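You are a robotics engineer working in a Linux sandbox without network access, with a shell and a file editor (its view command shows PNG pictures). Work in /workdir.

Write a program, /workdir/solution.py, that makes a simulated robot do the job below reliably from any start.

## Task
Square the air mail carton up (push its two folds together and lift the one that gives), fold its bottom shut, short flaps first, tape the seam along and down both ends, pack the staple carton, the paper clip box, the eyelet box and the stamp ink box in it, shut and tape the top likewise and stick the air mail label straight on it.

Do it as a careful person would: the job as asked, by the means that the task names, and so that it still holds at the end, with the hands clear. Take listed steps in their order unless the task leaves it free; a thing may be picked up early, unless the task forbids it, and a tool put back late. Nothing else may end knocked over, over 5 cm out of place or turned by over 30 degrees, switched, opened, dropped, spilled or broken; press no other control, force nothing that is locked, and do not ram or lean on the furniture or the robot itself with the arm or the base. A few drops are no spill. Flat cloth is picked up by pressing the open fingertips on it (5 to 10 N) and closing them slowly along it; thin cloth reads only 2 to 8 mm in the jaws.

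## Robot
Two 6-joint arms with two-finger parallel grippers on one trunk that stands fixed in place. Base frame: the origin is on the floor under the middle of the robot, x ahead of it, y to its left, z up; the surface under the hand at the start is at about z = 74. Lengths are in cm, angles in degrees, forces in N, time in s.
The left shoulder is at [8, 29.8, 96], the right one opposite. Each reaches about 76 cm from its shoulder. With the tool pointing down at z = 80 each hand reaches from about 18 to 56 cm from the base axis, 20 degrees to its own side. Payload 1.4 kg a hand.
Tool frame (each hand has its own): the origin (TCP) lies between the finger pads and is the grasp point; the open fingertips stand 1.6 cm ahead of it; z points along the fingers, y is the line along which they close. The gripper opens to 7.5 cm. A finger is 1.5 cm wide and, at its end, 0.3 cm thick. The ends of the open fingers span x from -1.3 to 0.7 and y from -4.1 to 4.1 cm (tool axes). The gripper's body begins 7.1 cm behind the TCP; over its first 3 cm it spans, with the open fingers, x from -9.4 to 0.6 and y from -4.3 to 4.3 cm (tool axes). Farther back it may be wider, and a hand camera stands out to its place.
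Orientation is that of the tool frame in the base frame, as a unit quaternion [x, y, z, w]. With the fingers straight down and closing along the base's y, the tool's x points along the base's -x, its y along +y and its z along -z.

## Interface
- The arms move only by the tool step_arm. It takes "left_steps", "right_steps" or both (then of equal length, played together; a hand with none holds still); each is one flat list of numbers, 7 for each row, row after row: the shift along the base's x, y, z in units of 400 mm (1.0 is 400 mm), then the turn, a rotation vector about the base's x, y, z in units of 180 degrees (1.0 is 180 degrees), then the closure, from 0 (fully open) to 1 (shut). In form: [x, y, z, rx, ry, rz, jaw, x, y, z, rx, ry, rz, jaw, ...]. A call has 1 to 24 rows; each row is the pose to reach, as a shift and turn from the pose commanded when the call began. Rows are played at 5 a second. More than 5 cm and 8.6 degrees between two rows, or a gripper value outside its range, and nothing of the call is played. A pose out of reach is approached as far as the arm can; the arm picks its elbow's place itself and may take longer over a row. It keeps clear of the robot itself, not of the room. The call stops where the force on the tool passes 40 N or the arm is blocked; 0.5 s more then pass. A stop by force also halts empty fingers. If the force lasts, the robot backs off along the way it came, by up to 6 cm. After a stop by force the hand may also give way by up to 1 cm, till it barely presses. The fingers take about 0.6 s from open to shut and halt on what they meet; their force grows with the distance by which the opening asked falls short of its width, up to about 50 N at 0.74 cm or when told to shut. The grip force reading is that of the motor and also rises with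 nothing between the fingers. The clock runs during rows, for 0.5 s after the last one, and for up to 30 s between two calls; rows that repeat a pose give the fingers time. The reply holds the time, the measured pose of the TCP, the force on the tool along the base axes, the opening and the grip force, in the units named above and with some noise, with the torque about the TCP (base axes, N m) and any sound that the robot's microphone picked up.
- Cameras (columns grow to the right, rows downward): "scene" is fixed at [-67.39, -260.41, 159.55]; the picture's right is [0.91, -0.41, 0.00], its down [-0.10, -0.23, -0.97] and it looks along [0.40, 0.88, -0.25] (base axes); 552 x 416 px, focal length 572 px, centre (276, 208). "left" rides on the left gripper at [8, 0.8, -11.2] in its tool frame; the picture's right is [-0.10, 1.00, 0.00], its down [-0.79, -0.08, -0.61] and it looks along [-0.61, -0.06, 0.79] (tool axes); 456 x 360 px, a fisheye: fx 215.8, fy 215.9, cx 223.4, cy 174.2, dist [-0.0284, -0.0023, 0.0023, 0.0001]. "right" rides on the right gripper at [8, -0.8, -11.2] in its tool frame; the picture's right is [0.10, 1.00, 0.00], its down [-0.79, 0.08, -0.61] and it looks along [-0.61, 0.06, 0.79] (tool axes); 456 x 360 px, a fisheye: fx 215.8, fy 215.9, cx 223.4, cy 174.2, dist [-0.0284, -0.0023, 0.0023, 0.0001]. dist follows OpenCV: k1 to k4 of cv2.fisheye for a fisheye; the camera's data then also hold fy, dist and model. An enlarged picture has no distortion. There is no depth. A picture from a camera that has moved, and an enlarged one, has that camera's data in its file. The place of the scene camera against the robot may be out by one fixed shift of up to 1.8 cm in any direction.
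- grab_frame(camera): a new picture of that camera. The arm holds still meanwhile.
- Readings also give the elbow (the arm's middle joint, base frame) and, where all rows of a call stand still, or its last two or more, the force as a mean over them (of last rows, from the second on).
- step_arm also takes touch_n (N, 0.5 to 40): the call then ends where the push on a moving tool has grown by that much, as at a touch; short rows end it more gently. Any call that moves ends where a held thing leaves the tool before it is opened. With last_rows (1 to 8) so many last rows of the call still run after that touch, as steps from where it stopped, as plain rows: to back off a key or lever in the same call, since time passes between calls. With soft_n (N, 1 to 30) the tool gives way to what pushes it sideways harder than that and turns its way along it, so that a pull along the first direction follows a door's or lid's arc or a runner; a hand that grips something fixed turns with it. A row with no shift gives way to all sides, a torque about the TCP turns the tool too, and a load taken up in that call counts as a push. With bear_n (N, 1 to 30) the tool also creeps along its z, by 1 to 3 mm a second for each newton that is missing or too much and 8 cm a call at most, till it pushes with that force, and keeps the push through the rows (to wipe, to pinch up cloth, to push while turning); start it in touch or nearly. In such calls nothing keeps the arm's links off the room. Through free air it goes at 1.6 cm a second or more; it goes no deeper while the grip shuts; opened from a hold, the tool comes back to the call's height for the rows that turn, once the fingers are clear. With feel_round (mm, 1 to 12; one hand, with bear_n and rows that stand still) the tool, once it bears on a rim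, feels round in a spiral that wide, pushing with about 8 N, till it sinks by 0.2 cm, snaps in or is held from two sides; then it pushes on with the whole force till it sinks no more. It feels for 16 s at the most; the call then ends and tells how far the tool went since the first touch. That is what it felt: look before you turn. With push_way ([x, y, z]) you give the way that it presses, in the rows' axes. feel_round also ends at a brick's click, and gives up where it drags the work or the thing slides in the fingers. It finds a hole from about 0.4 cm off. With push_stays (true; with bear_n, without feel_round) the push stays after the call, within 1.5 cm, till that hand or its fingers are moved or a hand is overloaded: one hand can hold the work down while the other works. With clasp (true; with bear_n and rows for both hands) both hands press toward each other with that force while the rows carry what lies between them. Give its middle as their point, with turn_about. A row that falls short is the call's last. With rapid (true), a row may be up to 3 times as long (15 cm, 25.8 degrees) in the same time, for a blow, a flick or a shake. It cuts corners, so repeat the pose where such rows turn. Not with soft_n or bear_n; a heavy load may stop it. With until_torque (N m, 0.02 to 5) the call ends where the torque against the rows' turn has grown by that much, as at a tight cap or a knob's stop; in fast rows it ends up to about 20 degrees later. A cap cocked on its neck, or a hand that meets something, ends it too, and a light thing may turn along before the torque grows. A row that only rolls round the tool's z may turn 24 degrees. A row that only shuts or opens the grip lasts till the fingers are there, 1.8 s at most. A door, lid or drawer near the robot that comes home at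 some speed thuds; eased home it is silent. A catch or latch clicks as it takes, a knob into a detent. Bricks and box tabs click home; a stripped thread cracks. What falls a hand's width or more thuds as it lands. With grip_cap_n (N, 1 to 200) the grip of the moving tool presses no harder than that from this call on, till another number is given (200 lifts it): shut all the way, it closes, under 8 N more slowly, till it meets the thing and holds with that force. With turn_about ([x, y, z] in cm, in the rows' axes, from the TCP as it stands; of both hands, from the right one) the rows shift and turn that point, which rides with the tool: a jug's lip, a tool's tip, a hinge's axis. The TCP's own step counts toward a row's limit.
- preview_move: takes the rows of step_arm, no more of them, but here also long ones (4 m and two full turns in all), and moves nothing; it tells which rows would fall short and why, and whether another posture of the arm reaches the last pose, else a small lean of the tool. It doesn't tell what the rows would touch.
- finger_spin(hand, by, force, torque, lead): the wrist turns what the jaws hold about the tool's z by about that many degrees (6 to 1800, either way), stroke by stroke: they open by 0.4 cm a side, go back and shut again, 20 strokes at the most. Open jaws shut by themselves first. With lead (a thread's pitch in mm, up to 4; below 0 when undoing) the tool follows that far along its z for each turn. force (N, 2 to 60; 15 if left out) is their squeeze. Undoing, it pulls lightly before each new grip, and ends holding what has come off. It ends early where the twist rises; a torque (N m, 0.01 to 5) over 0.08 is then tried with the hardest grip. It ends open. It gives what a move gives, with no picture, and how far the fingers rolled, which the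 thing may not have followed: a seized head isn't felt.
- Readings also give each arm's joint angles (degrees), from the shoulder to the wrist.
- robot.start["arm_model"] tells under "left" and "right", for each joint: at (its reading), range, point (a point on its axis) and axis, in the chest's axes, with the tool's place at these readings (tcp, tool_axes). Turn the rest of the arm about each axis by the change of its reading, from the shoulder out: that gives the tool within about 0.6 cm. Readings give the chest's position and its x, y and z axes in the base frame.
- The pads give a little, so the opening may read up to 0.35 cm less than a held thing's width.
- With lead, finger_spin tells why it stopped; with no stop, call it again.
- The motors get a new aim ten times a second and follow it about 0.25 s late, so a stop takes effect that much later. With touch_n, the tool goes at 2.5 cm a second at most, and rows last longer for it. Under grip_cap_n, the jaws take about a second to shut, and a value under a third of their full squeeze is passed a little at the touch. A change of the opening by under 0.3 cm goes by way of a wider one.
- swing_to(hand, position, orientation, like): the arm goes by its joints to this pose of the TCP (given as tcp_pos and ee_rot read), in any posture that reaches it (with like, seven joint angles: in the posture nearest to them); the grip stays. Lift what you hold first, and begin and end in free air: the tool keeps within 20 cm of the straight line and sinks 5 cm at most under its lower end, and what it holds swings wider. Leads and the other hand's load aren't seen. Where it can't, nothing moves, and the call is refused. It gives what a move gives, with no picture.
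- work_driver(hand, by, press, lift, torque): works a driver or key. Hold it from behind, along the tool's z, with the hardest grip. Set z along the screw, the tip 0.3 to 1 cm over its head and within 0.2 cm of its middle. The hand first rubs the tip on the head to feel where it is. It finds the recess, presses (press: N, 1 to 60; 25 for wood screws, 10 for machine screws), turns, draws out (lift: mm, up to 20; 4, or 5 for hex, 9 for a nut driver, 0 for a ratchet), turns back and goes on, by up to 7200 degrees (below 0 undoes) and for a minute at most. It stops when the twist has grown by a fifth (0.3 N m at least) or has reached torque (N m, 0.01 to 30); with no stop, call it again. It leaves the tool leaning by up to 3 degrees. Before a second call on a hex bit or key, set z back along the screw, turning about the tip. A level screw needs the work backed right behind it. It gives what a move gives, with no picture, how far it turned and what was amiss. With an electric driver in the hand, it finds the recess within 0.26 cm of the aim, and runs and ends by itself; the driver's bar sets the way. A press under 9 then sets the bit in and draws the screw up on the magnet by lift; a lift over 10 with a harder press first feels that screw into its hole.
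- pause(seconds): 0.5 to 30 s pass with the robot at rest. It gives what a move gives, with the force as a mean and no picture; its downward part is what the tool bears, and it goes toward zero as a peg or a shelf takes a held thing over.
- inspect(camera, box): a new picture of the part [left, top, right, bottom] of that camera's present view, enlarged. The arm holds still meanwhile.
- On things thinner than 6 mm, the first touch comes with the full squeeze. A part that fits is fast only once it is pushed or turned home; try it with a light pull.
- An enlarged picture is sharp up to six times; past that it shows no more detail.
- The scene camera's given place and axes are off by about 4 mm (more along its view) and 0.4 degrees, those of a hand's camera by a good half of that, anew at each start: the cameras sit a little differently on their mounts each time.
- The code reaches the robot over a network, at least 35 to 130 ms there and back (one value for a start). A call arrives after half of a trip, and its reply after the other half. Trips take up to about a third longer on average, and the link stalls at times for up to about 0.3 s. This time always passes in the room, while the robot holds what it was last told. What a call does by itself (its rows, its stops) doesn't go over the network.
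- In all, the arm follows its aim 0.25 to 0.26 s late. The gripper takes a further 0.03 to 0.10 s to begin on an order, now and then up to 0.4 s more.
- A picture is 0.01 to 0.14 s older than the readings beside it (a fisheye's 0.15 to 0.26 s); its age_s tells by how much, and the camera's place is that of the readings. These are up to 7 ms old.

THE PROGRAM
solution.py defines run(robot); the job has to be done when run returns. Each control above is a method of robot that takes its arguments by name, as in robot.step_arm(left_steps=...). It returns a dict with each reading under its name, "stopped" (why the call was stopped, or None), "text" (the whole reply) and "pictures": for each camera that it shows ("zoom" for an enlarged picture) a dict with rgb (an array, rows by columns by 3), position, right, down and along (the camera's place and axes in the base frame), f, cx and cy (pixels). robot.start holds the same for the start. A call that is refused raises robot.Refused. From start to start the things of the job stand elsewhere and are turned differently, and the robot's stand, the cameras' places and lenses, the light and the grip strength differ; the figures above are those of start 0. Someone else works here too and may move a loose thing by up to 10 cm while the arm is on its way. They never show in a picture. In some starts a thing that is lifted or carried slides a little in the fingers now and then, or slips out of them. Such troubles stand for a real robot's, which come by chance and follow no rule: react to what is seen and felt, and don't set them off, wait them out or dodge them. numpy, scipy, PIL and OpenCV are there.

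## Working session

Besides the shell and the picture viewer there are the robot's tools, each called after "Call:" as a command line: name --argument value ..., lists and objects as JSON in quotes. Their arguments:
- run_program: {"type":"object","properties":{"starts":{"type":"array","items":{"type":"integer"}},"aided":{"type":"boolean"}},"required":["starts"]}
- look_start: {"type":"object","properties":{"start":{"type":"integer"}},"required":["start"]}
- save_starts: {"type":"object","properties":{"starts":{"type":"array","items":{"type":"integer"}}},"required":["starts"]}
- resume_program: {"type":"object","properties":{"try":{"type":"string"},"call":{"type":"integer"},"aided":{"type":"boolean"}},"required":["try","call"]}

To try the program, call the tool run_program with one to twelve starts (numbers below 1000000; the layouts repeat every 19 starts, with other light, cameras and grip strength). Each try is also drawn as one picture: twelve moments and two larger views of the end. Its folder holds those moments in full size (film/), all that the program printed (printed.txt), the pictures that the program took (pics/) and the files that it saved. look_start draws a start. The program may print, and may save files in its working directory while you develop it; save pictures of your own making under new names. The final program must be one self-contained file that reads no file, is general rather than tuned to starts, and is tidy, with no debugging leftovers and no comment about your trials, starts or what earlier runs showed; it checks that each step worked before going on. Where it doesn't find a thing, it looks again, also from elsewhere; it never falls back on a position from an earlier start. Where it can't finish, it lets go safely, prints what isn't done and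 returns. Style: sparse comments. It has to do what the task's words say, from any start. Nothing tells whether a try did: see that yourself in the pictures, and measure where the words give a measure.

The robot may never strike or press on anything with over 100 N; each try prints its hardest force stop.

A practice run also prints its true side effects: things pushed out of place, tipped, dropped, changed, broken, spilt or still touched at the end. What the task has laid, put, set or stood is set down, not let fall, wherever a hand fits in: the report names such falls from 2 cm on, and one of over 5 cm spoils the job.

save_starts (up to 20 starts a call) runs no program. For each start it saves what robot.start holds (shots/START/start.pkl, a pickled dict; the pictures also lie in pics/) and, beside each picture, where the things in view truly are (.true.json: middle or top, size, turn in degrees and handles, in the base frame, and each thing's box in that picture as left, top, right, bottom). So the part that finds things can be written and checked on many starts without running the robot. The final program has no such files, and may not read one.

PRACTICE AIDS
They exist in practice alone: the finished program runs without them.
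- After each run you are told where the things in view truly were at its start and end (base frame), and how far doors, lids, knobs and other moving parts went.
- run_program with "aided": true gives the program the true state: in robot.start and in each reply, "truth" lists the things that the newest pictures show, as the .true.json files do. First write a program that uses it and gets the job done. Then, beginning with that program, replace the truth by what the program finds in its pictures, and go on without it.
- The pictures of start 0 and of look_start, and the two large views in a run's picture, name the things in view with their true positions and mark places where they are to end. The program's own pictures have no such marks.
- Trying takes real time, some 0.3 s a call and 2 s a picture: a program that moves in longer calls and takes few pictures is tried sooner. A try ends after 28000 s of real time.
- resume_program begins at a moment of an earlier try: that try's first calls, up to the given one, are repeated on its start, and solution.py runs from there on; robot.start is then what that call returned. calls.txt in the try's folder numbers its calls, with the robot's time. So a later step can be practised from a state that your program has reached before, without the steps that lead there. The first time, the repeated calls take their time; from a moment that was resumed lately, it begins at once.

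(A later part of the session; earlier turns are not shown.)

Call:
run_program --starts '[134,137,138,139,126,127,128,129,130,131,132,133]' --aided true

```text
start 134: the program ran to its end; ended at 896 s after 483 calls; force stops 0; side effects: none; picture: runs/055_start134/film.png
truly, at the start (base frame, cm): staple carton middle [22.6, 43.0, 75.5], turned -120.0 degrees; air mail carton inside top [20.6, 15.3, 81.3], turned -92.0 degrees; paper clip box middle [33.1, 40.1, 75.2], turned 62.0 degrees; eyelet box middle [50.4, 22.4, 75.4], turned -125.0 degrees; stamp ink box middle [46.8, 35.6, 75.7], turned -136.0 degrees; air mail label middle [43.5, -40.0, 81.5], turned -90.0 degrees; air mail carton back wall middle [24.7, 1.2, 75.1], turned to 178.0 degrees (shut 90.0, open 0.0); air mail carton back top flap middle [33.3, 0.9, 75.1], turned to 0.0 degrees (shut 90.0, open 0.0); air mail carton back bottom flap middle [16.0, 1.4, 75.1], turned to 0.0 degrees (shut 90.0, open 0.0); air mail carton left wall middle [25.2, 18.7, 74.8], turned to 2.0 degrees (shut 90.0, open 0.0); air mail carton front top flap middle [33.7, 14.9, 74.2], turned to 0.0 degrees (shut 90.0, open 0.0); air mail carton left bottom flap middle [17.0, 18.9, 74.8], turned to 0.0 degrees (shut 90.0, open 0.0); air mail carton left top flap middle [33.4, 18.4, 74.8], turned to 0.0 degrees (shut 90.0, open 0.0); air mail carton front bottom flap middle [16.5, 15.4, 74.2], turned to 0.0 degrees (shut 90.0, open 0.0); blue tape gun middle [29.9, -26.6, 76.9], turned 10.0 degrees; leaflet middle [67.9, 7.0, 87.3], turned -90.0 degrees
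truly, at the end (base frame, cm): air mail carton middle [50.2, 0.6, 79.2], turned -103.0 degrees; air mail label middle [45.4, 0.7, 84.5], turned -12.0 degrees; blue tape gun middle [29.7, -26.7, 76.9], turned 10.0 degrees; label feeder middle [46.1, -40.0, 77.7], turned -90.0 degrees; air mail carton left top flap middle [44.8, 8.8, 83.8], turned to 92.2 degrees (shut 90.0, open 0.0); air mail carton left wall middle [45.5, 12.3, 79.2], turned to 87.3 degrees (shut 90.0, open 0.0); air mail carton right wall middle [40.8, -8.6, 79.2], turned to 87.3 degrees (shut 90.0, open 0.0); air mail carton right top flap middle [41.5, -5.1, 83.9], turned to 90.6 degrees (shut 90.0, open 0.0); air mail carton back top flap middle [39.6, 2.3, 84.3], turned to 90.0 degrees (shut 90.0, open 0.0); air mail carton back wall middle [36.1, 3.1, 79.2], turned to 92.7 degrees (shut 90.0, open 0.0); air mail carton front top flap middle [46.7, 1.4, 84.3], turned to 90.3 degrees (shut 90.0, open 0.0)
truly, parts that move: air mail carton back wall turns from 90 (shut) to 0 (open) degrees: 178 at the start, 45 to 178 on the way, 92.7 at the end; air mail carton back top flap turns from 90 (shut) to 0 (open) degrees: 0 at the start, -11.6 to 90.4 on the way, 90 at the end; air mail carton back bottom flap turns from 90 (shut) to 0 (open) degrees: 0 at the start, 0 to 90.4 on the way, 90 at the end; air mail carton left wall turns from 90 (shut) to 0 (open) degrees: 2 at the start, 2 to 135 on the way, 87.3 at the end; air mail carton front top flap turns from 90 (shut) to 0 (open) degrees: 0 at the start, -8.8 to 90.4 on the way, 90.3 at the end; air mail carton left bottom flap turns from 90 (shut) to 0 (open) degrees: 0 at the start, 0 to 154.4 on the way, 89.7 at the end; air mail carton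 left top flap turns from 90 (shut) to 0 (open) degrees: 0 at the start, -1.1 to 153.1 on the way, 92.2 at the end; air mail carton front bottom flap turns from 90 (shut) to 0 (open) degrees: 0 at the start, 0 to 90.4 on the way, 90 at the end

start 137: the program ran to its end; ended at 905 s after 493 calls; force stops 0; side effects: none; picture: runs/055_start137/film.png
truly, at the start (base frame, cm): staple carton middle [28.8, 49.4, 75.5], turned -51.0 degrees; air mail carton inside top [35.5, 17.0, 81.3], turned -90.0 degrees; paper clip box middle [38.0, 52.9, 75.2], turned 113.0 degrees; eyelet box middle [51.8, 34.5, 75.4], turned 41.0 degrees; stamp ink box middle [52.1, 46.6, 75.7], turned -137.0 degrees; air mail label middle [53.5, -35.0, 81.5], turned -90.0 degrees; air mail carton back bottom flap middle [31.4, 3.0, 75.1], turned to 0.0 degrees (shut 90.0, open 0.0); air mail carton right bottom flap middle [31.8, -0.5, 74.4], turned to -0.0 degrees (shut 90.0, open 0.0); air mail carton back wall middle [40.0, 3.0, 75.1], turned to 178.0 degrees (shut 90.0, open 0.0); air mail carton left bottom flap middle [31.8, 20.5, 74.8], turned to 0.0 degrees (shut 90.0, open 0.0); air mail carton right wall middle [40.0, -0.5, 74.4], turned to 2.0 degrees (shut 90.0, open 0.0); air mail carton front bottom flap middle [31.4, 17.0, 74.2], turned to 0.0 degrees (shut 90.0, open 0.0); air mail carton left wall middle [40.0, 20.5, 74.8], turned to 2.0 degrees (shut 90.0, open 0.0); air mail carton back top flap middle [48.6, 3.0, 75.1], turned to 0.0 degrees (shut 90.0, open 0.0); blue tape gun middle [39.9, -21.6, 76.9], turned 10.0 degrees; air mail carton left top flap middle [48.2, 20.5, 74.8], turned to 0.0 degrees (shut 90.0, open 0.0)
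truly, at the end (base frame, cm): air mail carton middle [49.9, 1.7, 79.2], turned -112.0 degrees; air mail label middle [45.7, 2.5, 84.5], turned -22.0 degrees; blue tape gun middle [39.9, -21.3, 76.9], turned 10.0 degrees; air mail carton left top flap middle [45.9, 10.6, 83.8], turned to 92.1 degrees (shut 90.0, open 0.0); air mail carton left wall middle [47.1, 14.0, 79.2], turned to 87.4 degrees (shut 90.0, open 0.0); label feeder middle [56.1, -35.0, 77.7], turned -90.0 degrees; air mail carton back top flap middle [39.7, 5.2, 84.3], turned to 90.0 degrees (shut 90.0, open 0.0); air mail carton back wall middle [36.3, 6.5, 79.2], turned to 92.6 degrees (shut 90.0, open 0.0); air mail carton right wall middle [39.1, -5.8, 79.2], turned to 87.4 degrees (shut 90.0, open 0.0); air mail carton right top flap middle [40.3, -2.4, 83.9], turned to 90.0 degrees (shut 90.0, open 0.0); air mail carton front top flap middle [46.6, 3.0, 84.3], turned to 90.3 degrees (shut 90.0, open 0.0); air mail carton back bottom flap middle [39.7, 5.2, 74.2], turned to 90.0 degrees (shut 90.0, open 0.0); air mail carton right bottom flap middle [40.3, -2.4, 74.5], turned to 89.7 degrees (shut 90.0, open 0.0)
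truly, parts that move: air mail carton back bottom flap turns from 90 (shut) to 0 (open) degrees: 0 at the start, 0 to 90.4 on the way, 90 at the end; air mail carton right bottom flap turns from 90 (shut) to 0 (open) degrees: -0 at the start, -0 to 153.2 on the way, 89.7 at the end; air mail carton back wall turns from 90 (shut) to 0 (open) degrees: 178 at the start, 45 to 178 on the way, 92.6 at the end; air mail carton left bottom flap turns from 90 (shut) to 0 (open) degrees: 0 at the start, 0 to 151 on the way, 89.7 at the end; air mail carton right wall turns from 90 (shut) to 0 (open) degrees: 2 at the start, 2 to 135 on the way, 87.4 at the end; air mail carton front bottom flap turns from 90 (shut) to 0 (open) degrees: 0 at the start, 0 to 90.4 on the way, 90 at the end; air mail carton left wall turns from 90 (shut) to 0 (open) degrees: 2 at the start, 2 to 135 on the way, 87.4 at the end; air mail carton back top flap turns from 90 (shut) to 0 (open) degrees: 0 at the start, -10.8 to 90.4 on the way, 90 at the end

start 138: the program ran to its end; ended at 917 s after 518 calls; force stops 0; side effects: none; picture: runs/055_start138/film.png
truly, at the start (base frame, cm): air mail carton middle [35.2, 8.9, 74.2], turned -31.0 degrees; staple carton middle [46.1, 36.9, 75.5], turned 96.0 degrees; air mail carton inside top [32.9, 5.1, 81.3], turned -31.0 degrees; paper clip box middle [24.1, 38.2, 75.2], turned -6.0 degrees; eyelet box middle [47.2, 23.6, 75.4], turned 83.0 degrees; stamp ink box middle [37.8, 45.5, 75.7], turned -73.0 degrees; air mail label middle [57.9, -26.3, 81.5], turned -107.0 degrees; air mail carton left bottom flap middle [27.9, 3.7, 74.8], turned to 0.0 degrees (shut 90.0, open 0.0); air mail carton front bottom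 flap middle [30.7, 1.5, 74.2], turned to 0.0 degrees (shut 90.0, open 0.0); air mail carton left wall middle [32.2, 10.7, 74.8], turned to 2.0 degrees (shut 90.0, open 0.0); air mail carton back bottom flap middle [42.6, -5.8, 75.1], turned to 0.0 degrees (shut 90.0, open 0.0); air mail carton left top flap middle [36.5, 17.7, 74.8], turned to 0.0 degrees (shut 90.0, open 0.0); air mail carton back wall middle [47.1, 1.6, 75.1], turned to 178.0 degrees (shut 90.0, open 0.0); air mail carton front top flap middle [39.7, 16.2, 74.2], turned to 0.0 degrees (shut 90.0, open 0.0); blue tape gun middle [35.0, -21.8, 76.9], turned 26.0 degrees; air mail carton back top flap middle [51.6, 8.9, 75.1], turned to 0.0 degrees (shut 90.0, open 0.0)
truly, at the end (base frame, cm): air mail carton middle [50.0, -0.9, 79.2], turned -113.0 degrees; air mail label middle [45.8, -0.1, 84.5], turned -24.0 degrees; blue tape gun middle [34.9, -21.7, 76.9], turned 27.0 degrees; air mail carton right wall middle [39.1, -8.2, 79.2], turned to 87.2 degrees (shut 90.0, open 0.0); air mail carton left top flap middle [46.2, 8.1, 83.7], turned to 93.6 degrees (shut 90.0, open 0.0); air mail carton right top flap middle [40.3, -4.9, 83.8], turned to 91.1 degrees (shut 90.0, open 0.0); air mail carton left wall middle [47.4, 11.5, 79.2], turned to 87.2 degrees (shut 90.0, open 0.0); air mail carton back top flap middle [39.8, 2.7, 84.3], turned to 90.0 degrees (shut 90.0, open 0.0); air mail carton back wall middle [36.5, 4.1, 79.2], turned to 92.8 degrees (shut 90.0, open 0.0); label feeder middle [60.3, -27.0, 77.7], turned -107.0 degrees; air mail carton right bottom flap middle [40.3, -4.9, 74.5], turned to 89.7 degrees (shut 90.0, open 0.0); air mail carton front top flap middle [46.7, 0.5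, 84.3], turned to 90.4 degrees (shut 90.0, open 0.0); air mail carton back bottom flap middle [39.8, 2.7, 74.2], turned to 90.0 degrees (shut 90.0, open 0.0)
truly, parts that move: air mail carton left bottom flap turns from 90 (shut) to 0 (open) degrees: 0 at the start, 0 to 153.4 on the way, 89.7 at the end; air mail carton front bottom flap turns from 90 (shut) to 0 (open) degrees: 0 at the start, 0 to 90.4 on the way, 90 at the end; air mail carton left wall turns from 90 (shut) to 0 (open) degrees: 2 at the start, 2 to 135 on the way, 87.2 at the end; air mail carton back bottom flap turns from 90 (shut) to 0 (open) degrees: 0 at the start, 0 to 90.4 on the way, 90 at the end; air mail carton left top flap turns from 90 (shut) to 0 (open) degrees: 0 at the start, -0.4 to 155.2 on the way, 93.6 at the end; air mail carton back wall turns from 90 (shut) to 0 (open) degrees: 178 at the start, 45 to 178 on the way, 92.8 at the end; air mail carton front top flap turns from 90 (shut) to 0 (open) degrees: 0 at the start, -6.1 to 90.4 on the way, 90.4 at the end; air mail carton back top flap turns from 90 (shut) to 0 (open) degrees: 0 at the start, -9.1 to 90.4 on the way, 90 at the end

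start 139: the program ran to its end; ended at 564 s after 315 calls; force stops 0; side effects: none; picture: runs/055_start139/film.png
truly, at the start (base frame, cm): air mail carton middle [32.2, 3.7, 74.2], turned -94.0 degrees; staple carton middle [33.9, 25.0, 75.5], turned 38.0 degrees; air mail carton inside top [27.7, 4.1, 81.3], turned -94.0 degrees; paper clip box middle [60.2, 35.9, 75.2], turned -121.0 degrees; eyelet box middle [28.7, 34.5, 75.4], turned 102.0 degrees; stamp ink box middle [46.0, 52.0, 75.7], turned -17.0 degrees; air mail label middle [57.0, -41.1, 81.5], turned -102.0 degrees; air mail carton back wall middle [31.1, -10.2, 75.1], turned to 178.0 degrees (shut 90.0, open 0.0); air mail carton back bottom flap middle [22.5, -9.6, 75.1], turned to 0.0 degrees (shut 90.0, open 0.0); air mail carton right bottom flap middle [22.7, -13.1, 74.4], turned to -0.0 degrees (shut 90.0, open 0.0); air mail carton right wall middle [30.9, -13.8, 74.4], turned to 2.0 degrees (shut 90.0, open 0.0); air mail carton front bottom flap middle [23.6, 4.4, 74.2], turned to 0.0 degrees (shut 90.0, open 0.0); air mail carton left bottom flap middle [24.2, 7.8, 74.8], turned to 0.0 degrees (shut 90.0, open 0.0); air mail carton left wall middle [32.4, 7.2, 74.8], turned to 2.0 degrees (shut 90.0, open 0.0); air mail carton back top flap middle [39.8, -10.9, 75.1], turned to 0.0 degrees (shut 90.0, open 0.0); air mail carton front top flap middle [40.8, 3.1, 74.2], turned to 0.0 degrees (shut 90.0, open 0.0)
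truly, at the end (base frame, cm): air mail carton middle [43.4, 1.7, 79.2], turned -92.0 degrees; staple carton middle [35.3, 3.2, 76.1], turned -92.0 degrees; eyelet box middle [20.5, 26.4, 75.4], turned 76.0 degrees; stamp ink box middle [46.0, 52.0, 75.7], turned -17.0 degrees; air mail label middle [57.0, -41.1, 81.5], turned -102.0 degrees; air mail carton left top flap middle [36.5, 12.2, 87.5], turned to 1.2 degrees (shut 90.0, open 0.0); air mail carton left wall middle [36.5, 12.3, 79.2], turned to 87.3 degrees (shut 90.0, open 0.0); air mail carton back top flap middle [29.3, 1.5, 87.9], turned to 4.9 degrees (shut 90.0, open 0.0); air mail carton back wall middle [29.0, 1.5, 79.2], turned to 92.7 degrees (shut 90.0, open 0.0); blue tape gun middle [33.9, -42.2, 76.9], turned 43.0 degrees; air mail carton back bottom flap middle [32.6, 1.4, 74.2], turned to 90.1 degrees (shut 90.0, open 0.0); air mail carton right top flap middle [35.9, -9.2, 87.5], turned to -1.5 degrees (shut 90.0, open 0.0); air mail carton front top flap middle [43.6, 1.7, 87.9], turned to -3.9 degrees (shut 90.0, open 0.0); air mail carton front bottom flap middle [39.8, 1.8, 74.2], turned to 90.1 degrees (shut 90.0, open 0.0); air mail carton right wall middle [35.8, -9.1, 79.2], turned to 87.3 degrees (shut 90.0, open 0.0); air mail carton right bottom flap middle [35.8, -5.5, 74.6], turned to 89.8 degrees (shut 90.0, open 0.0)
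truly, parts that move: air mail carton back wall turns from 90 (shut) to 0 (open) degrees: 178 at the start, 45 to 178 on the way, 92.7 at the end; air mail carton back bottom flap turns from 90 (shut) to 0 (open) degrees: 0 at the start, 0 to 90.4 on the way, 90.1 at the end; air mail carton right bottom flap turns from 90 (shut) to 0 (open) degrees: -0 at the start, -0 to 153.6 on the way, 89.8 at the end; air mail carton right wall turns from 90 (shut) to 0 (open) degrees: 2 at the start, 2 to 135 on the way, 87.3 at the end; air mail carton front bottom flap turns from 90 (shut) to 0 (open) degrees: 0 at the start, 0 to 90.4 on the way, 90.1 at the end; air mail carton left bottom flap turns from 90 (shut) to 0 (open) degrees: 0 at the start, 0 to 151.2 on the way, 89.8 at the end; air mail carton left wall turns from 90 (shut) to 0 (open) degrees: 2 at the start, 2 to 135 on the way, 87.3 at the end; air mail carton back top flap turns from 90 (shut) to 0 (open) degrees: 0 at the start, 0 to 15.6 on the way, 4.9 at the end

start 126: the program ran to its end; ended at 887 s after 475 calls; force stops 0; side effects: none; picture: runs/055_start126/film.png
truly, at the start (base frame, cm): staple carton middle [25.3, 45.2, 75.5], turned 171.0 degrees; air mail carton inside top [35.5, 12.0, 81.3], turned -90.0 degrees; paper clip box middle [31.0, 32.6, 75.2], turned -9.0 degrees; eyelet box middle [39.8, 26.4, 75.4], turned 95.0 degrees; stamp ink box middle [58.0, 14.7, 75.7], turned -166.0 degrees; air mail label middle [53.5, -40.0, 81.5], turned -90.0 degrees; air mail carton back bottom flap middle [31.4, -2.0, 75.1], turned to 0.0 degrees (shut 90.0, open 0.0); air mail carton right bottom flap middle [31.8, -5.5, 74.4], turned to -0.0 degrees (shut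 90.0, open 0.0); air mail carton back wall middle [40.0, -2.0, 75.1], turned to 178.0 degrees (shut 90.0, open 0.0); air mail carton front bottom flap middle [31.4, 12.0, 74.2], turned to 0.0 degrees (shut 90.0, open 0.0); air mail carton right wall middle [40.0, -5.5, 74.4], turned to 2.0 degrees (shut 90.0, open 0.0); air mail carton left bottom flap middle [31.8, 15.5, 74.8], turned to 0.0 degrees (shut 90.0, open 0.0); air mail carton left wall middle [40.0, 15.5, 74.8], turned to 2.0 degrees (shut 90.0, open 0.0); air mail carton back top flap middle [48.6, -2.0, 75.1], turned to 0.0 degrees (shut 90.0, open 0.0); air mail carton front top flap middle [48.6, 12.0, 74.2], turned to 0.0 degrees (shut 90.0, open 0.0); air mail carton left top flap middle [48.2, 15.5, 74.8], turned to 0.0 degrees (shut 90.0, open 0.0)
truly, at the end (base frame, cm): air mail carton middle [49.8, 0.5, 79.2], turned -103.0 degrees; air mail label middle [45.5, 1.3, 84.5], turned -13.0 degrees; blue tape gun middle [39.8, -26.5, 76.9], turned 10.0 degrees; air mail carton left top flap middle [44.5, 8.7, 83.7], turned to 93.2 degrees (shut 90.0, open 0.0); air mail carton left wall middle [45.1, 12.2, 79.2], turned to 87.2 degrees (shut 90.0, open 0.0); label feeder middle [56.1, -40.0, 77.7], turned -90.0 degrees; air mail carton right wall middle [40.5, -8.7, 79.2], turned to 87.2 degrees (shut 90.0, open 0.0); air mail carton right top flap middle [41.1, -5.2, 83.9], turned to 90.2 degrees (shut 90.0, open 0.0); air mail carton back top flap middle [39.2, 2.2, 84.3], turned to 90.0 degrees (shut 90.0, open 0.0); air mail carton back wall middle [35.7, 3.0, 79.2], turned to 92.8 degrees (shut 90.0, open 0.0); air mail carton front top flap middle [46.4, 1.3, 84.3], turned to 90.4 degrees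 (shut 90.0, open 0.0); air mail carton back bottom flap middle [39.2, 2.2, 74.2], turned to 90.0 degrees (shut 90.0, open 0.0)
truly, parts that move: air mail carton back bottom flap turns from 90 (shut) to 0 (open) degrees: 0 at the start, 0 to 90.4 on the way, 90 at the end; air mail carton right bottom flap turns from 90 (shut) to 0 (open) degrees: -0 at the start, -0 to 150.2 on the way, 89.7 at the end; air mail carton back wall turns from 90 (shut) to 0 (open) degrees: 178 at the start, 45 to 178 on the way, 92.8 at the end; air mail carton front bottom flap turns from 90 (shut) to 0 (open) degrees: 0 at the start, 0 to 90.4 on the way, 90 at the end; air mail carton right wall turns from 90 (shut) to 0 (open) degrees: 2 at the start, 2 to 135 on the way, 87.2 at the end; air mail carton left bottom flap turns from 90 (shut) to 0 (open) degrees: 0 at the start, 0 to 152.3 on the way, 89.7 at the end; air mail carton left wall turns from 90 (shut) to 0 (open) degrees: 2 at the start, 2 to 135 on the way, 87.2 at the end; air mail carton back top flap turns from 90 (shut) to 0 (open) degrees: 0 at the start, -10 to 90.4 on the way, 90 at the end

start 127: the program ran to its end; ended at 946 s after 497 calls; force stops 0; side effects: none; picture: runs/055_start127/film.png
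truly, at the start (base frame, cm): staple carton middle [24.4, 31.7, 75.5], turned 136.0 degrees; air mail carton inside top [34.6, 13.9, 81.3], turned -129.0 degrees; paper clip box middle [43.9, 41.5, 75.2], turned 27.0 degrees; eyelet box middle [41.8, 29.4, 75.4], turned -91.0 degrees; stamp ink box middle [54.7, 22.1, 75.7], turned 177.0 degrees; air mail label middle [56.9, -44.9, 81.5], turned -74.0 degrees; air mail carton back wall middle [29.2, 0.2, 75.1], turned to 178.0 degrees (shut 90.0, open 0.0); air mail carton right wall middle [26.9, -2.5, 74.4], turned to 2.0 degrees (shut 90.0, open 0.0); air mail carton back bottom flap middle [22.5, 5.7, 75.1], turned to 0.0 degrees (shut 90.0, open 0.0); air mail carton back top flap middle [35.8, -5.3, 75.1], turned to 0.0 degrees (shut 90.0, open 0.0); air mail carton right top flap middle [33.3, -7.7, 74.4], turned to -0.0 degrees (shut 90.0, open 0.0); air mail carton left bottom flap middle [33.9, 19.0, 74.8], turned to 0.0 degrees (shut 90.0, open 0.0); air mail carton front bottom flap middle [31.4, 16.5, 74.2], turned to 0.0 degrees (shut 90.0, open 0.0); air mail carton front top flap middle [44.7, 5.5, 74.2], turned to 0.0 degrees (shut 90.0, open 0.0); air mail carton left wall middle [40.3, 13.7, 74.8], turned to 2.0 degrees (shut 90.0, open 0.0); air mail carton left top flap middle [46.6, 8.5, 74.8], turned to 0.0 degrees (shut 90.0, open 0.0)
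truly, at the end (base frame, cm): air mail carton middle [49.9, 0.6, 79.2], turned -103.0 degrees; air mail label middle [44.8, 0.8, 84.5], turned -13.0 degrees; blue tape gun middle [35.0, -40.3, 76.9], turned -1.0 degrees; air mail carton left top flap middle [44.5, 8.7, 83.8], turned to 92.4 degrees (shut 90.0, open 0.0); air mail carton left wall middle [45.1, 12.2, 79.2], turned to 87.3 degrees (shut 90.0, open 0.0); air mail carton right wall middle [40.5, -8.6, 79.2], turned to 87.3 degrees (shut 90.0, open 0.0); air mail carton right top flap middle [41.1, -5.1, 83.8], turned to 91.7 degrees (shut 90.0, open 0.0); air mail carton back top flap middle [39.2, 2.3, 84.3], turned to 89.9 degrees (shut 90.0, open 0.0); label feeder middle [59.4, -44.2, 77.7], turned -74.0 degrees; air mail carton back wall middle [35.7, 3.1, 79.2], turned to 92.7 degrees (shut 90.0, open 0.0); air mail carton front top flap middle [46.4, 1.3, 84.3], turned to 90.4 degrees (shut 90.0, open 0.0); air mail carton right bottom flap middle [41.1, -5.1, 74.5], turned to 89.7 degrees (shut 90.0, open 0.0); air mail carton back bottom flap middle [39.2, 2.3, 74.2], turned to 90.0 degrees (shut 90.0, open 0.0)
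truly, parts that move: air mail carton back wall turns from 90 (shut) to 0 (open) degrees: 178 at the start, 45 to 178 on the way, 92.7 at the end; air mail carton right wall turns from 90 (shut) to 0 (open) degrees: 2 at the start, 2 to 135 on the way, 87.3 at the end; air mail carton back bottom flap turns from 90 (shut) to 0 (open) degrees: 0 at the start, 0 to 90.4 on the way, 90 at the end; air mail carton back top flap turns from 90 (shut) to 0 (open) degrees: 0 at the start, -8.5 to 90.4 on the way, 89.9 at the end; air mail carton right top flap turns from 90 (shut) to 0 (open) degrees: -0 at the start, -2 to 152 on the way, 91.7 at the end; air mail carton left bottom flap turns from 90 (shut) to 0 (open) degrees: 0 at the start, 0 to 153.3 on the way, 89.7 at the end; air mail carton front bottom flap turns from 90 (shut) to 0 (open) degrees: 0 at the start, 0 to 90.4 on the way, 90 at the end; air mail carton front top flap turns from 90 (shut) to 0 (open) degrees: 0 at the start, -10.3 to 90.4 on the way, 90.4 at the end

start 128: the program ran to its end; ended at 906 s after 485 calls; force stops 0; side effects: none; picture: runs/055_start128/film.png
truly, at the start (base frame, cm): air mail carton middle [40.5, 12.9, 74.2], turned 9.0 degrees; staple carton middle [40.3, 33.8, 75.5], turned 138.0 degrees; air mail carton inside top [41.2, 8.5, 81.3], turned 9.0 degrees; paper clip box middle [47.9, 49.9, 75.2], turned -19.0 degrees; eyelet box middle [57.3, 40.4, 75.4], turned 151.0 degrees; stamp ink box middle [68.6, 34.4, 75.7], turned -130.0 degrees; air mail label middle [69.7, -32.7, 81.5], turned -111.0 degrees; air mail carton left bottom flap middle [38.3, 4.2, 74.8], turned to 0.0 degrees (shut 90.0, open 0.0); air mail carton front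 bottom flap middle [41.8, 4.4, 74.2], turned to 0.0 degrees (shut 90.0, open 0.0); air mail carton left wall middle [37.0, 12.4, 74.8], turned to 2.0 degrees (shut 90.0, open 0.0); air mail carton left top flap middle [35.7, 20.5, 74.8], turned to 0.0 degrees (shut 90.0, open 0.0); air mail carton front top flap middle [39.1, 21.5, 74.2], turned to 0.0 degrees (shut 90.0, open 0.0); blue tape gun middle [47.0, -25.4, 76.9], turned 3.0 degrees; air mail carton back bottom flap middle [55.6, 6.6, 75.1], turned to 0.0 degrees (shut 90.0, open 0.0); air mail carton back wall middle [54.3, 15.1, 75.1], turned to 178.0 degrees (shut 90.0, open 0.0); air mail carton right bottom flap middle [59.1, 7.5, 74.4], turned to -0.0 degrees (shut 90.0, open 0.0)
truly, at the end (base frame, cm): air mail carton middle [49.3, 1.5, 79.2], turned -93.0 degrees; air mail label middle [45.0, 0.7, 84.5], turned -5.0 degrees; blue tape gun middle [47.2, -25.4, 76.9], turned 3.0 degrees; air mail carton left wall middle [42.7, 12.2, 79.2], turned to 87.2 degrees (shut 90.0, open 0.0); air mail carton left top flap middle [42.7, 8.6, 83.7], turned to 92.8 degrees (shut 90.0, open 0.0); air mail carton right wall middle [41.6, -9.2, 79.2], turned to 87.2 degrees (shut 90.0, open 0.0); air mail carton right top flap middle [41.6, -5.6, 83.9], turned to 90.1 degrees (shut 90.0, open 0.0); air mail carton back top flap middle [38.5, 1.4, 84.3], turned to 90.0 degrees (shut 90.0, open 0.0); air mail carton back wall middle [35.0, 1.5, 79.2], turned to 92.8 degrees (shut 90.0, open 0.0); air mail carton front top flap middle [45.8, 1.6, 84.3], turned to 90.3 degrees (shut 90.0, open 0.0); air mail carton back bottom flap middle [38.5, 1.4, 74.2], turned to 90.0 degrees (shut 90.0, open 0.0)
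truly, parts that move: air mail carton left bottom flap turns from 90 (shut) to 0 (open) degrees: 0 at the start, 0 to 155.9 on the way, 89.7 at the end; air mail carton front bottom flap turns from 90 (shut) to 0 (open) degrees: 0 at the start, 0 to 90.4 on the way, 90 at the end; air mail carton left wall turns from 90 (shut) to 0 (open) degrees: 2 at the start, 2 to 135 on the way, 87.2 at the end; air mail carton left top flap turns from 90 (shut) to 0 (open) degrees: 0 at the start, -1.4 to 154.1 on the way, 92.8 at the end; air mail carton front top flap turns from 90 (shut) to 0 (open) degrees: 0 at the start, -7 to 90.4 on the way, 90.3 at the end; air mail carton back bottom flap turns from 90 (shut) to 0 (open) degrees: 0 at the start, 0 to 90.4 on the way, 90 at the end; air mail carton back wall turns from 90 (shut) to 0 (open) degrees: 178 at the start, 45 to 178 on the way, 92.8 at the end; air mail carton right bottom flap turns from 90 (shut) to 0 (open) degrees: -0 at the start, -0.2 to 152.2 on the way, 89.7 at the end

start 129: the program ran to its end; ended at 900 s after 479 calls; force stops 0; side effects: none; picture: runs/055_start129/film.png
truly, at the start (base frame, cm): air mail carton middle [36.2, 4.0, 74.2], turned -61.0 degrees; staple carton middle [55.2, 34.6, 75.5], turned 37.0 degrees; air mail carton inside top [32.3, 1.8, 81.3], turned -61.0 degrees; paper clip box middle [24.0, 30.7, 75.2], turned 117.0 degrees; eyelet box middle [34.9, 25.6, 75.4], turned -20.0 degrees; stamp ink box middle [41.9, 40.2, 75.7], turned 157.0 degrees; air mail label middle [41.8, -48.8, 81.5], turned -113.0 degrees; air mail carton back bottom flap middle [35.5, -12.4, 75.1], turned to 0.0 degrees (shut 90.0, open 0.0); air mail carton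 right bottom flap middle [37.5, -15.3, 74.4], turned to -0.0 degrees (shut 90.0, open 0.0); air mail carton back wall middle [43.0, -8.2, 75.1], turned to 178.0 degrees (shut 90.0, open 0.0); air mail carton front bottom flap middle [28.7, -0.2, 74.2], turned to 0.0 degrees (shut 90.0, open 0.0); air mail carton left bottom flap middle [27.3, 3.1, 74.8], turned to 0.0 degrees (shut 90.0, open 0.0); air mail carton right wall middle [44.8, -11.3, 74.4], turned to 2.0 degrees (shut 90.0, open 0.0); air mail carton left top flap middle [41.7, 11.1, 74.8], turned to 0.0 degrees (shut 90.0, open 0.0); air mail carton left wall middle [34.5, 7.1, 74.8], turned to 2.0 degrees (shut 90.0, open 0.0); air mail carton back top flap middle [50.6, -4.0, 75.1], turned to 0.0 degrees (shut 90.0, open 0.0)
truly, at the end (base frame, cm): air mail carton middle [50.0, -1.0, 79.2], turned -113.0 degrees; air mail label middle [45.1, 0.2, 84.5], turned -21.0 degrees; label feeder middle [44.2, -49.9, 77.7], turned -113.0 degrees; blue tape gun middle [46.0, -29.1, 76.9], turned 0.0 degrees; air mail carton right wall middle [39.1, -8.4, 79.2], turned to 87.3 degrees (shut 90.0, open 0.0); air mail carton left top flap middle [46.1, 8.0, 83.8], turned to 91.5 degrees (shut 90.0, open 0.0); air mail carton right top flap middle [40.4, -5.0, 83.9], turned to 90.4 degrees (shut 90.0, open 0.0); air mail carton left wall middle [47.3, 11.4, 79.2], turned to 87.3 degrees (shut 90.0, open 0.0); air mail carton back top flap middle [39.8, 2.6, 84.3], turned to 89.9 degrees (shut 90.0, open 0.0); air mail carton back wall middle [36.5, 4.0, 79.2], turned to 92.7 degrees (shut 90.0, open 0.0); air mail carton front top flap middle [46.7, 0.4, 84.3], turned to 90.3 degrees (shut 90.0, open 0.0);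 air mail carton back bottom flap middle [39.8, 2.6, 74.2], turned to 90.0 degrees (shut 90.0, open 0.0)
truly, parts that move: air mail carton back bottom flap turns from 90 (shut) to 0 (open) degrees: 0 at the start, 0 to 90.4 on the way, 90 at the end; air mail carton right bottom flap turns from 90 (shut) to 0 (open) degrees: -0 at the start, -0 to 152.4 on the way, 89.7 at the end; air mail carton back wall turns from 90 (shut) to 0 (open) degrees: 178 at the start, 45 to 178 on the way, 92.7 at the end; air mail carton front bottom flap turns from 90 (shut) to 0 (open) degrees: 0 at the start, 0 to 90.4 on the way, 89.9 at the end; air mail carton left bottom flap turns from 90 (shut) to 0 (open) degrees: 0 at the start, 0 to 152 on the way, 89.7 at the end; air mail carton right wall turns from 90 (shut) to 0 (open) degrees: 2 at the start, 2 to 135 on the way, 87.3 at the end; air mail carton left top flap turns from 90 (shut) to 0 (open) degrees: 0 at the start, 0 to 151.9 on the way, 91.5 at the end; air mail carton left wall turns from 90 (shut) to 0 (open) degrees: 2 at the start, 2 to 135 on the way, 87.3 at the end

start 130: the program ran to its end; ended at 906 s after 496 calls; force stops 0; side effects: none; picture: runs/055_start130/film.png
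truly, at the start (base frame, cm): staple carton middle [62.9, 28.4, 75.5], turned 180.0 degrees; air mail carton inside top [34.5, 3.7, 81.3], turned -80.0 degrees; paper clip box middle [49.2, 22.0, 75.2], turned 11.0 degrees; eyelet box middle [55.6, 40.8, 75.4], turned -86.0 degrees; stamp ink box middle [67.7, 17.1, 75.7], turned 90.0 degrees; air mail label middle [68.0, -34.3, 81.5], turned -63.0 degrees; air mail carton back bottom flap middle [33.0, -10.8, 75.1], turned to 0.0 degrees (shut 90.0, open 0.0); air mail carton front bottom flap middle [30.4, 2.9, 74.2], turned to 0.0 degrees (shut 90.0, open 0.0); air mail carton left bottom flap middle [30.2, 6.5, 74.8], turned to 0.0 degrees (shut 90.0, open 0.0); air mail carton right bottom flap middle [34.0, -14.2, 74.4], turned to -0.0 degrees (shut 90.0, open 0.0); air mail carton back wall middle [41.5, -9.3, 75.1], turned to 178.0 degrees (shut 90.0, open 0.0); air mail carton left wall middle [38.3, 8.0, 74.8], turned to 2.0 degrees (shut 90.0, open 0.0); air mail carton right wall middle [42.1, -12.7, 74.4], turned to 2.0 degrees (shut 90.0, open 0.0); air mail carton back top flap middle [50.0, -7.7, 75.1], turned to 0.0 degrees (shut 90.0, open 0.0); air mail carton front top flap middle [47.4, 6.1, 74.2], turned to 0.0 degrees (shut 90.0, open 0.0); air mail carton left top flap middle [46.4, 9.5, 74.8], turned to 0.0 degrees (shut 90.0, open 0.0)
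truly, at the end (base frame, cm): air mail carton middle [50.1, 0.7, 79.2], turned -102.0 degrees; air mail label middle [45.5, 1.0, 84.5], turned -11.0 degrees; blue tape gun middle [43.5, -27.3, 76.9], turned 5.0 degrees; air mail carton left top flap middle [44.6, 8.8, 83.9], turned to 91.0 degrees (shut 90.0, open 0.0); air mail carton left wall middle [45.2, 12.3, 79.2], turned to 87.3 degrees (shut 90.0, open 0.0); air mail carton right wall middle [40.7, -8.6, 79.2], turned to 87.3 degrees (shut 90.0, open 0.0); air mail carton right top flap middle [41.3, -5.1, 83.9], turned to 90.0 degrees (shut 90.0, open 0.0); air mail carton back top flap middle [39.4, 2.3, 84.3], turned to 89.9 degrees (shut 90.0, open 0.0); air mail carton back wall middle [35.9, 3.0, 79.2], turned to 92.7 degrees (shut 90.0, open 0.0); air mail carton front top flap middle [46.6, 1.4, 84.3], turned to 90.3 degrees (shut 90.0, open 0.0); air mail carton right bottom flap middle [41.3, -5.1, 74.5], turned to 89.7 degrees (shut 90.0, open 0.0); air mail carton back bottom flap middle [39.4, 2.3, 74.2], turned to 90.0 degrees (shut 90.0, open 0.0)
truly, parts that move: air mail carton back bottom flap turns from 90 (shut) to 0 (open) degrees: 0 at the start, 0 to 90.4 on the way, 90 at the end; air mail carton front bottom flap turns from 90 (shut) to 0 (open) degrees: 0 at the start, 0 to 90.4 on the way, 90 at the end; air mail carton left bottom flap turns from 90 (shut) to 0 (open) degrees: 0 at the start, 0 to 150.3 on the way, 89.7 at the end; air mail carton right bottom flap turns from 90 (shut) to 0 (open) degrees: -0 at the start, -0 to 153.9 on the way, 89.7 at the end; air mail carton back wall turns from 90 (shut) to 0 (open) degrees: 178 at the start, 45 to 178 on the way, 92.7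 at the end; air mail carton left wall turns from 90 (shut) to 0 (open) degrees: 2 at the start, 2 to 135 on the way, 87.3 at the end; air mail carton right wall turns from 90 (shut) to 0 (open) degrees: 2 at the start, 2 to 135 on the way, 87.3 at the end; air mail carton back top flap turns from 90 (shut) to 0 (open) degrees: 0 at the start, -11.4 to 90.4 on the way, 89.9 at the end

start 131: the program ran to its end; ended at 899 s after 497 calls; force stops 0; side effects: none; picture: runs/055_start131/film.png
truly, at the start (base frame, cm): staple carton middle [30.2, 15.8, 75.5], turned 84.0 degrees; air mail carton inside top [48.5, -4.1, 81.3], turned 158.0 degrees; paper clip box middle [55.6, 34.3, 75.2], turned -170.0 degrees; eyelet box middle [42.1, 14.7, 75.4], turned -106.0 degrees; stamp ink box middle [38.2, 28.8, 75.7], turned -50.0 degrees; air mail label middle [52.9, -48.7, 81.5], turned -59.0 degrees; air mail carton back top flap middle [30.6, -10.9, 75.1], turned to 0.0 degrees (shut 90.0, open 0.0); air mail carton front top flap middle [43.5, -16.3, 74.2], turned to 0.0 degrees (shut 90.0, open 0.0); blue tape gun middle [38.9, -30.4, 76.9], turned 4.0 degrees; air mail carton left top flap middle [46.9, -17.2, 74.8], turned to 0.0 degrees (shut 90.0, open 0.0); air mail carton right top flap middle [27.5, -9.2, 74.4], turned to -0.0 degrees (shut 90.0, open 0.0); air mail carton back bottom flap middle [37.1, 5.0, 75.1], turned to 0.0 degrees (shut 90.0, open 0.0); air mail carton back wall middle [33.9, -3.0, 75.1], turned to 178.0 degrees (shut 90.0, open 0.0); air mail carton left wall middle [50.1, -9.6, 74.8], turned to 2.0 degrees (shut 90.0, open 0.0); air mail carton front bottom flap middle [50.1, -0.3, 74.2], turned to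 0.0 degrees (shut 90.0, open 0.0); air mail carton left bottom flap middle [53.2, -2.0, 74.8], turned to 0.0 degrees (shut 90.0, open 0.0)
truly, at the end (base frame, cm): air mail carton middle [49.9, 0.8, 79.2], turned -103.0 degrees; air mail label middle [45.3, 0.9, 84.5], turned -12.0 degrees; blue tape gun middle [38.8, -30.5, 76.9], turned 3.0 degrees; air mail carton left top flap middle [44.6, 8.9, 83.7], turned to 92.9 degrees (shut 90.0, open 0.0); air mail carton left wall middle [45.2, 12.5, 79.2], turned to 87.2 degrees (shut 90.0, open 0.0); air mail carton right wall middle [40.5, -8.4, 79.2], turned to 87.2 degrees (shut 90.0, open 0.0); label feeder middle [55.1, -47.4, 77.7], turned -59.0 degrees; air mail carton right top flap middle [41.1, -4.9, 83.8], turned to 91.5 degrees (shut 90.0, open 0.0); air mail carton back top flap middle [39.3, 2.5, 84.3], turned to 90.1 degrees (shut 90.0, open 0.0); air mail carton back wall middle [35.8, 3.3, 79.2], turned to 92.8 degrees (shut 90.0, open 0.0); air mail carton front top flap middle [46.5, 1.6, 84.3], turned to 90.3 degrees (shut 90.0, open 0.0); air mail carton back bottom flap middle [39.3, 2.5, 74.2], turned to 90.0 degrees (shut 90.0, open 0.0)
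truly, parts that move: air mail carton back top flap turns from 90 (shut) to 0 (open) degrees: 0 at the start, -11 to 90.4 on the way, 90.1 at the end; air mail carton front top flap turns from 90 (shut) to 0 (open) degrees: 0 at the start, -8.3 to 90.4 on the way, 90.3 at the end; air mail carton left top flap turns from 90 (shut) to 0 (open) degrees: 0 at the start, 0 to 154.2 on the way, 92.9 at the end; air mail carton right top flap turns from 90 (shut) to 0 (open) degrees: -0 at the start, -2.6 to 151.9 on the way, 91.5 at the end; air mail carton back bottom flap turns from 90 (shut) to 0 (open) degrees: 0 at the start, 0 to 90.4 on the way, 90 at the end; air mail carton back wall turns from 90 (shut) to 0 (open) degrees: 178 at the start, 45 to 178 on the way, 92.8 at the end; air mail carton left wall turns from 90 (shut) to 0 (open) degrees: 2 at the start, 2 to 135 on the way, 87.2 at the end; air mail carton front bottom flap turns from 90 (shut) to 0 (open) degrees: 0 at the start, 0 to 90.4 on the way, 90 at the end

start 132: the program ran to its end; ended at 934 s after 510 calls; force stops 0; side effects: none; picture: runs/055_start132/film.png
truly, at the start (base frame, cm): air mail carton middle [35.6, 4.3, 74.2], turned -68.0 degrees; staple carton middle [43.1, 22.0, 75.5], turned 89.0 degrees; air mail carton inside top [31.5, 2.6, 81.3], turned -68.0 degrees; paper clip box middle [59.3, 27.5, 75.2], turned 130.0 degrees; eyelet box middle [54.3, 8.4, 75.4], turned 60.0 degrees; stamp ink box middle [58.7, 41.1, 75.7], turned -176.0 degrees; air mail label middle [49.0, -52.1, 81.5], turned -125.0 degrees; air mail carton back bottom flap middle [32.8, -11.9, 75.1], turned to 0.0 degrees (shut 90.0, open 0.0); air mail carton front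 bottom flap middle [27.6, 1.1, 74.2], turned to 0.0 degrees (shut 90.0, open 0.0); air mail carton left bottom flap middle [26.7, 4.5, 74.8], turned to 0.0 degrees (shut 90.0, open 0.0); air mail carton right bottom flap middle [34.5, -15.0, 74.4], turned to -0.0 degrees (shut 90.0, open 0.0); air mail carton back wall middle [40.8, -8.7, 75.1], turned to 178.0 degrees (shut 90.0, open 0.0); air mail carton left wall middle [34.3, 7.5, 74.8], turned to 2.0 degrees (shut 90.0, open 0.0); air mail carton right wall middle [42.2, -12.0, 74.4], turned to 2.0 degrees (shut 90.0, open 0.0); air mail carton back top flap middle [48.8, -5.5, 75.1], turned to 0.0 degrees (shut 90.0, open 0.0); air mail carton front top flap middle [43.6, 7.5, 74.2], turned to 0.0 degrees (shut 90.0, open 0.0)
truly, at the end (base frame, cm): air mail carton middle [49.8, -0.8, 79.2], turned -113.0 degrees; air mail label middle [45.6, 0.4, 84.5], turned -22.0 degrees; blue tape gun middle [49.0, -38.0, 76.9], turned -5.0 degrees; air mail carton left top flap middle [46.0, 8.2, 83.8], turned to 92.4 degrees (shut 90.0, open 0.0); air mail carton right wall middle [38.9, -8.2, 79.2], turned to 87.2 degrees (shut 90.0, open 0.0); label feeder middle [51.2, -53.6, 77.7], turned -125.0 degrees; air mail carton left wall middle [47.2, 11.5, 79.2], turned to 87.2 degrees (shut 90.0, open 0.0); air mail carton right top flap middle [40.1, -4.8, 83.9], turned to 90.6 degrees (shut 90.0, open 0.0); air mail carton back top flap middle [39.6, 2.8, 84.3], turned to 90.0 degrees (shut 90.0, open 0.0); air mail carton back wall middle [36.3, 4.2, 79.2], turned to 92.8 degrees (shut 90.0, open 0.0); air mail carton right bottom flap middle [40.1, -4.8, 74.5], turned to 89.7 degrees (shut 90.0, open 0.0); air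 mail carton front top flap middle [46.5, 0.5, 84.3], turned to 90.3 degrees (shut 90.0, open 0.0); air mail carton back bottom flap middle [39.6, 2.8, 74.2], turned to 90.0 degrees (shut 90.0, open 0.0)
truly, parts that move: air mail carton back bottom flap turns from 90 (shut) to 0 (open) degrees: 0 at the start, 0 to 90.4 on the way, 90 at the end; air mail carton front bottom flap turns from 90 (shut) to 0 (open) degrees: 0 at the start, 0 to 90.4 on the way, 90 at the end; air mail carton left bottom flap turns from 90 (shut) to 0 (open) degrees: 0 at the start, 0 to 153.3 on the way, 89.7 at the end; air mail carton right bottom flap turns from 90 (shut) to 0 (open) degrees: -0 at the start, -0 to 152.5 on the way, 89.7 at the end; air mail carton back wall turns from 90 (shut) to 0 (open) degrees: 178 at the start, 45 to 178 on the way, 92.8 at the end; air mail carton left wall turns from 90 (shut) to 0 (open) degrees: 2 at the start, 2 to 135 on the way, 87.2 at the end; air mail carton right wall turns from 90 (shut) to 0 (open) degrees: 2 at the start, 2 to 135 on the way, 87.2 at the end; air mail carton back top flap turns from 90 (shut) to 0 (open) degrees: 0 at the start, -11 to 90.4 on the way, 90 at the end

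start 133: the program ran to its end; ended at 888 s after 489 calls; force stops 0; side effects: none; picture: runs/055_start133/film.png
truly, at the start (base frame, cm): air mail carton middle [40.4, 1.4, 74.2], turned -58.0 degrees; staple carton middle [49.0, 23.6, 75.5], turned -156.0 degrees; air mail carton inside top [36.6, -1.0, 81.3], turned -58.0 degrees; paper clip box middle [36.1, 44.4, 75.2], turned -136.0 degrees; eyelet box middle [49.4, 41.7, 75.4], turned 97.0 degrees; stamp ink box middle [58.1, 33.5, 75.7], turned -85.0 degrees; air mail label middle [56.2, -54.6, 81.5], turned -69.0 degrees; blue tape gun middle [50.5, -36.3, 76.9], turned 1.0 degrees; air mail carton right bottom flap middle [42.7, -17.8, 74.4], turned to -0.0 degrees (shut 90.0, open 0.0); air mail carton back bottom flap middle [40.5, -15.0, 75.1], turned to 0.0 degrees (shut 90.0, open 0.0); label feeder middle [58.6, -53.7, 77.7], turned -69.0 degrees; air mail carton right wall middle [49.7, -13.5, 74.4], turned to 2.0 degrees (shut 90.0, open 0.0); air mail carton back wall middle [47.8, -10.5, 75.1], turned to 178.0 degrees (shut 90.0, open 0.0)
truly, at the end (base frame, cm): air mail carton middle [50.4, 0.4, 79.2], turned -102.0 degrees; air mail label middle [45.7, 0.8, 84.5], turned -10.0 degrees; blue tape gun middle [50.6, -36.3, 76.9], turned 1.0 degrees; air mail carton left top flap middle [45.0, 8.6, 83.8], turned to 92.3 degrees (shut 90.0, open 0.0); air mail carton left wall middle [45.6, 12.1, 79.2], turned to 87.3 degrees (shut 90.0, open 0.0); air mail carton right wall middle [41.0, -8.8, 79.2], turned to 87.3 degrees (shut 90.0, open 0.0); air mail carton right top flap middle [41.6, -5.3, 83.9], turned to 90.6 degrees (shut 90.0, open 0.0); air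 mail carton back top flap middle [39.7, 2.1, 84.3], turned to 90.0 degrees (shut 90.0, open 0.0); air mail carton back wall middle [36.2, 2.8, 79.2], turned to 92.7 degrees (shut 90.0, open 0.0); label feeder middle [58.6, -53.7, 77.7], turned -69.0 degrees; air mail carton front top flap middle [46.9, 1.2, 84.3], turned to 90.3 degrees (shut 90.0, open 0.0); air mail carton back bottom flap middle [39.7, 2.1, 74.2], turned to 90.0 degrees (shut 90.0, open 0.0)
truly, parts that move: air mail carton right bottom flap turns from 90 (shut) to 0 (open) degrees: -0 at the start, -0 to 150.9 on the way, 89.7 at the end; air mail carton back bottom flap turns from 90 (shut) to 0 (open) degrees: 0 at the start, 0 to 90.4 on the way, 90 at the end; air mail carton right wall turns from 90 (shut) to 0 (open) degrees: 2 at the start, 2 to 135 on the way, 87.3 at the end; air mail carton back wall turns from 90 (shut) to 0 (open) degrees: 178 at the start, 45 to 178 on the way, 92.7 at the end; air mail carton left top flap turns from 90 (shut) to 0 (open) degrees: 0 at the start, 0 to 153.3 on the way, 92.3 at the end; air mail carton left wall turns from 90 (shut) to 0 (open) degrees: 2 at the start, 2 to 135 on the way, 87.3 at the end; air mail carton front bottom flap turns from 90 (shut) to 0 (open) degrees: 0 at the start, 0 to 90.4 on the way, 90 at the end; air mail carton front top flap turns from 90 (shut) to 0 (open) degrees: 0 at the start, -7.4 to 90.4 on the way, 90.3 at the end
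```

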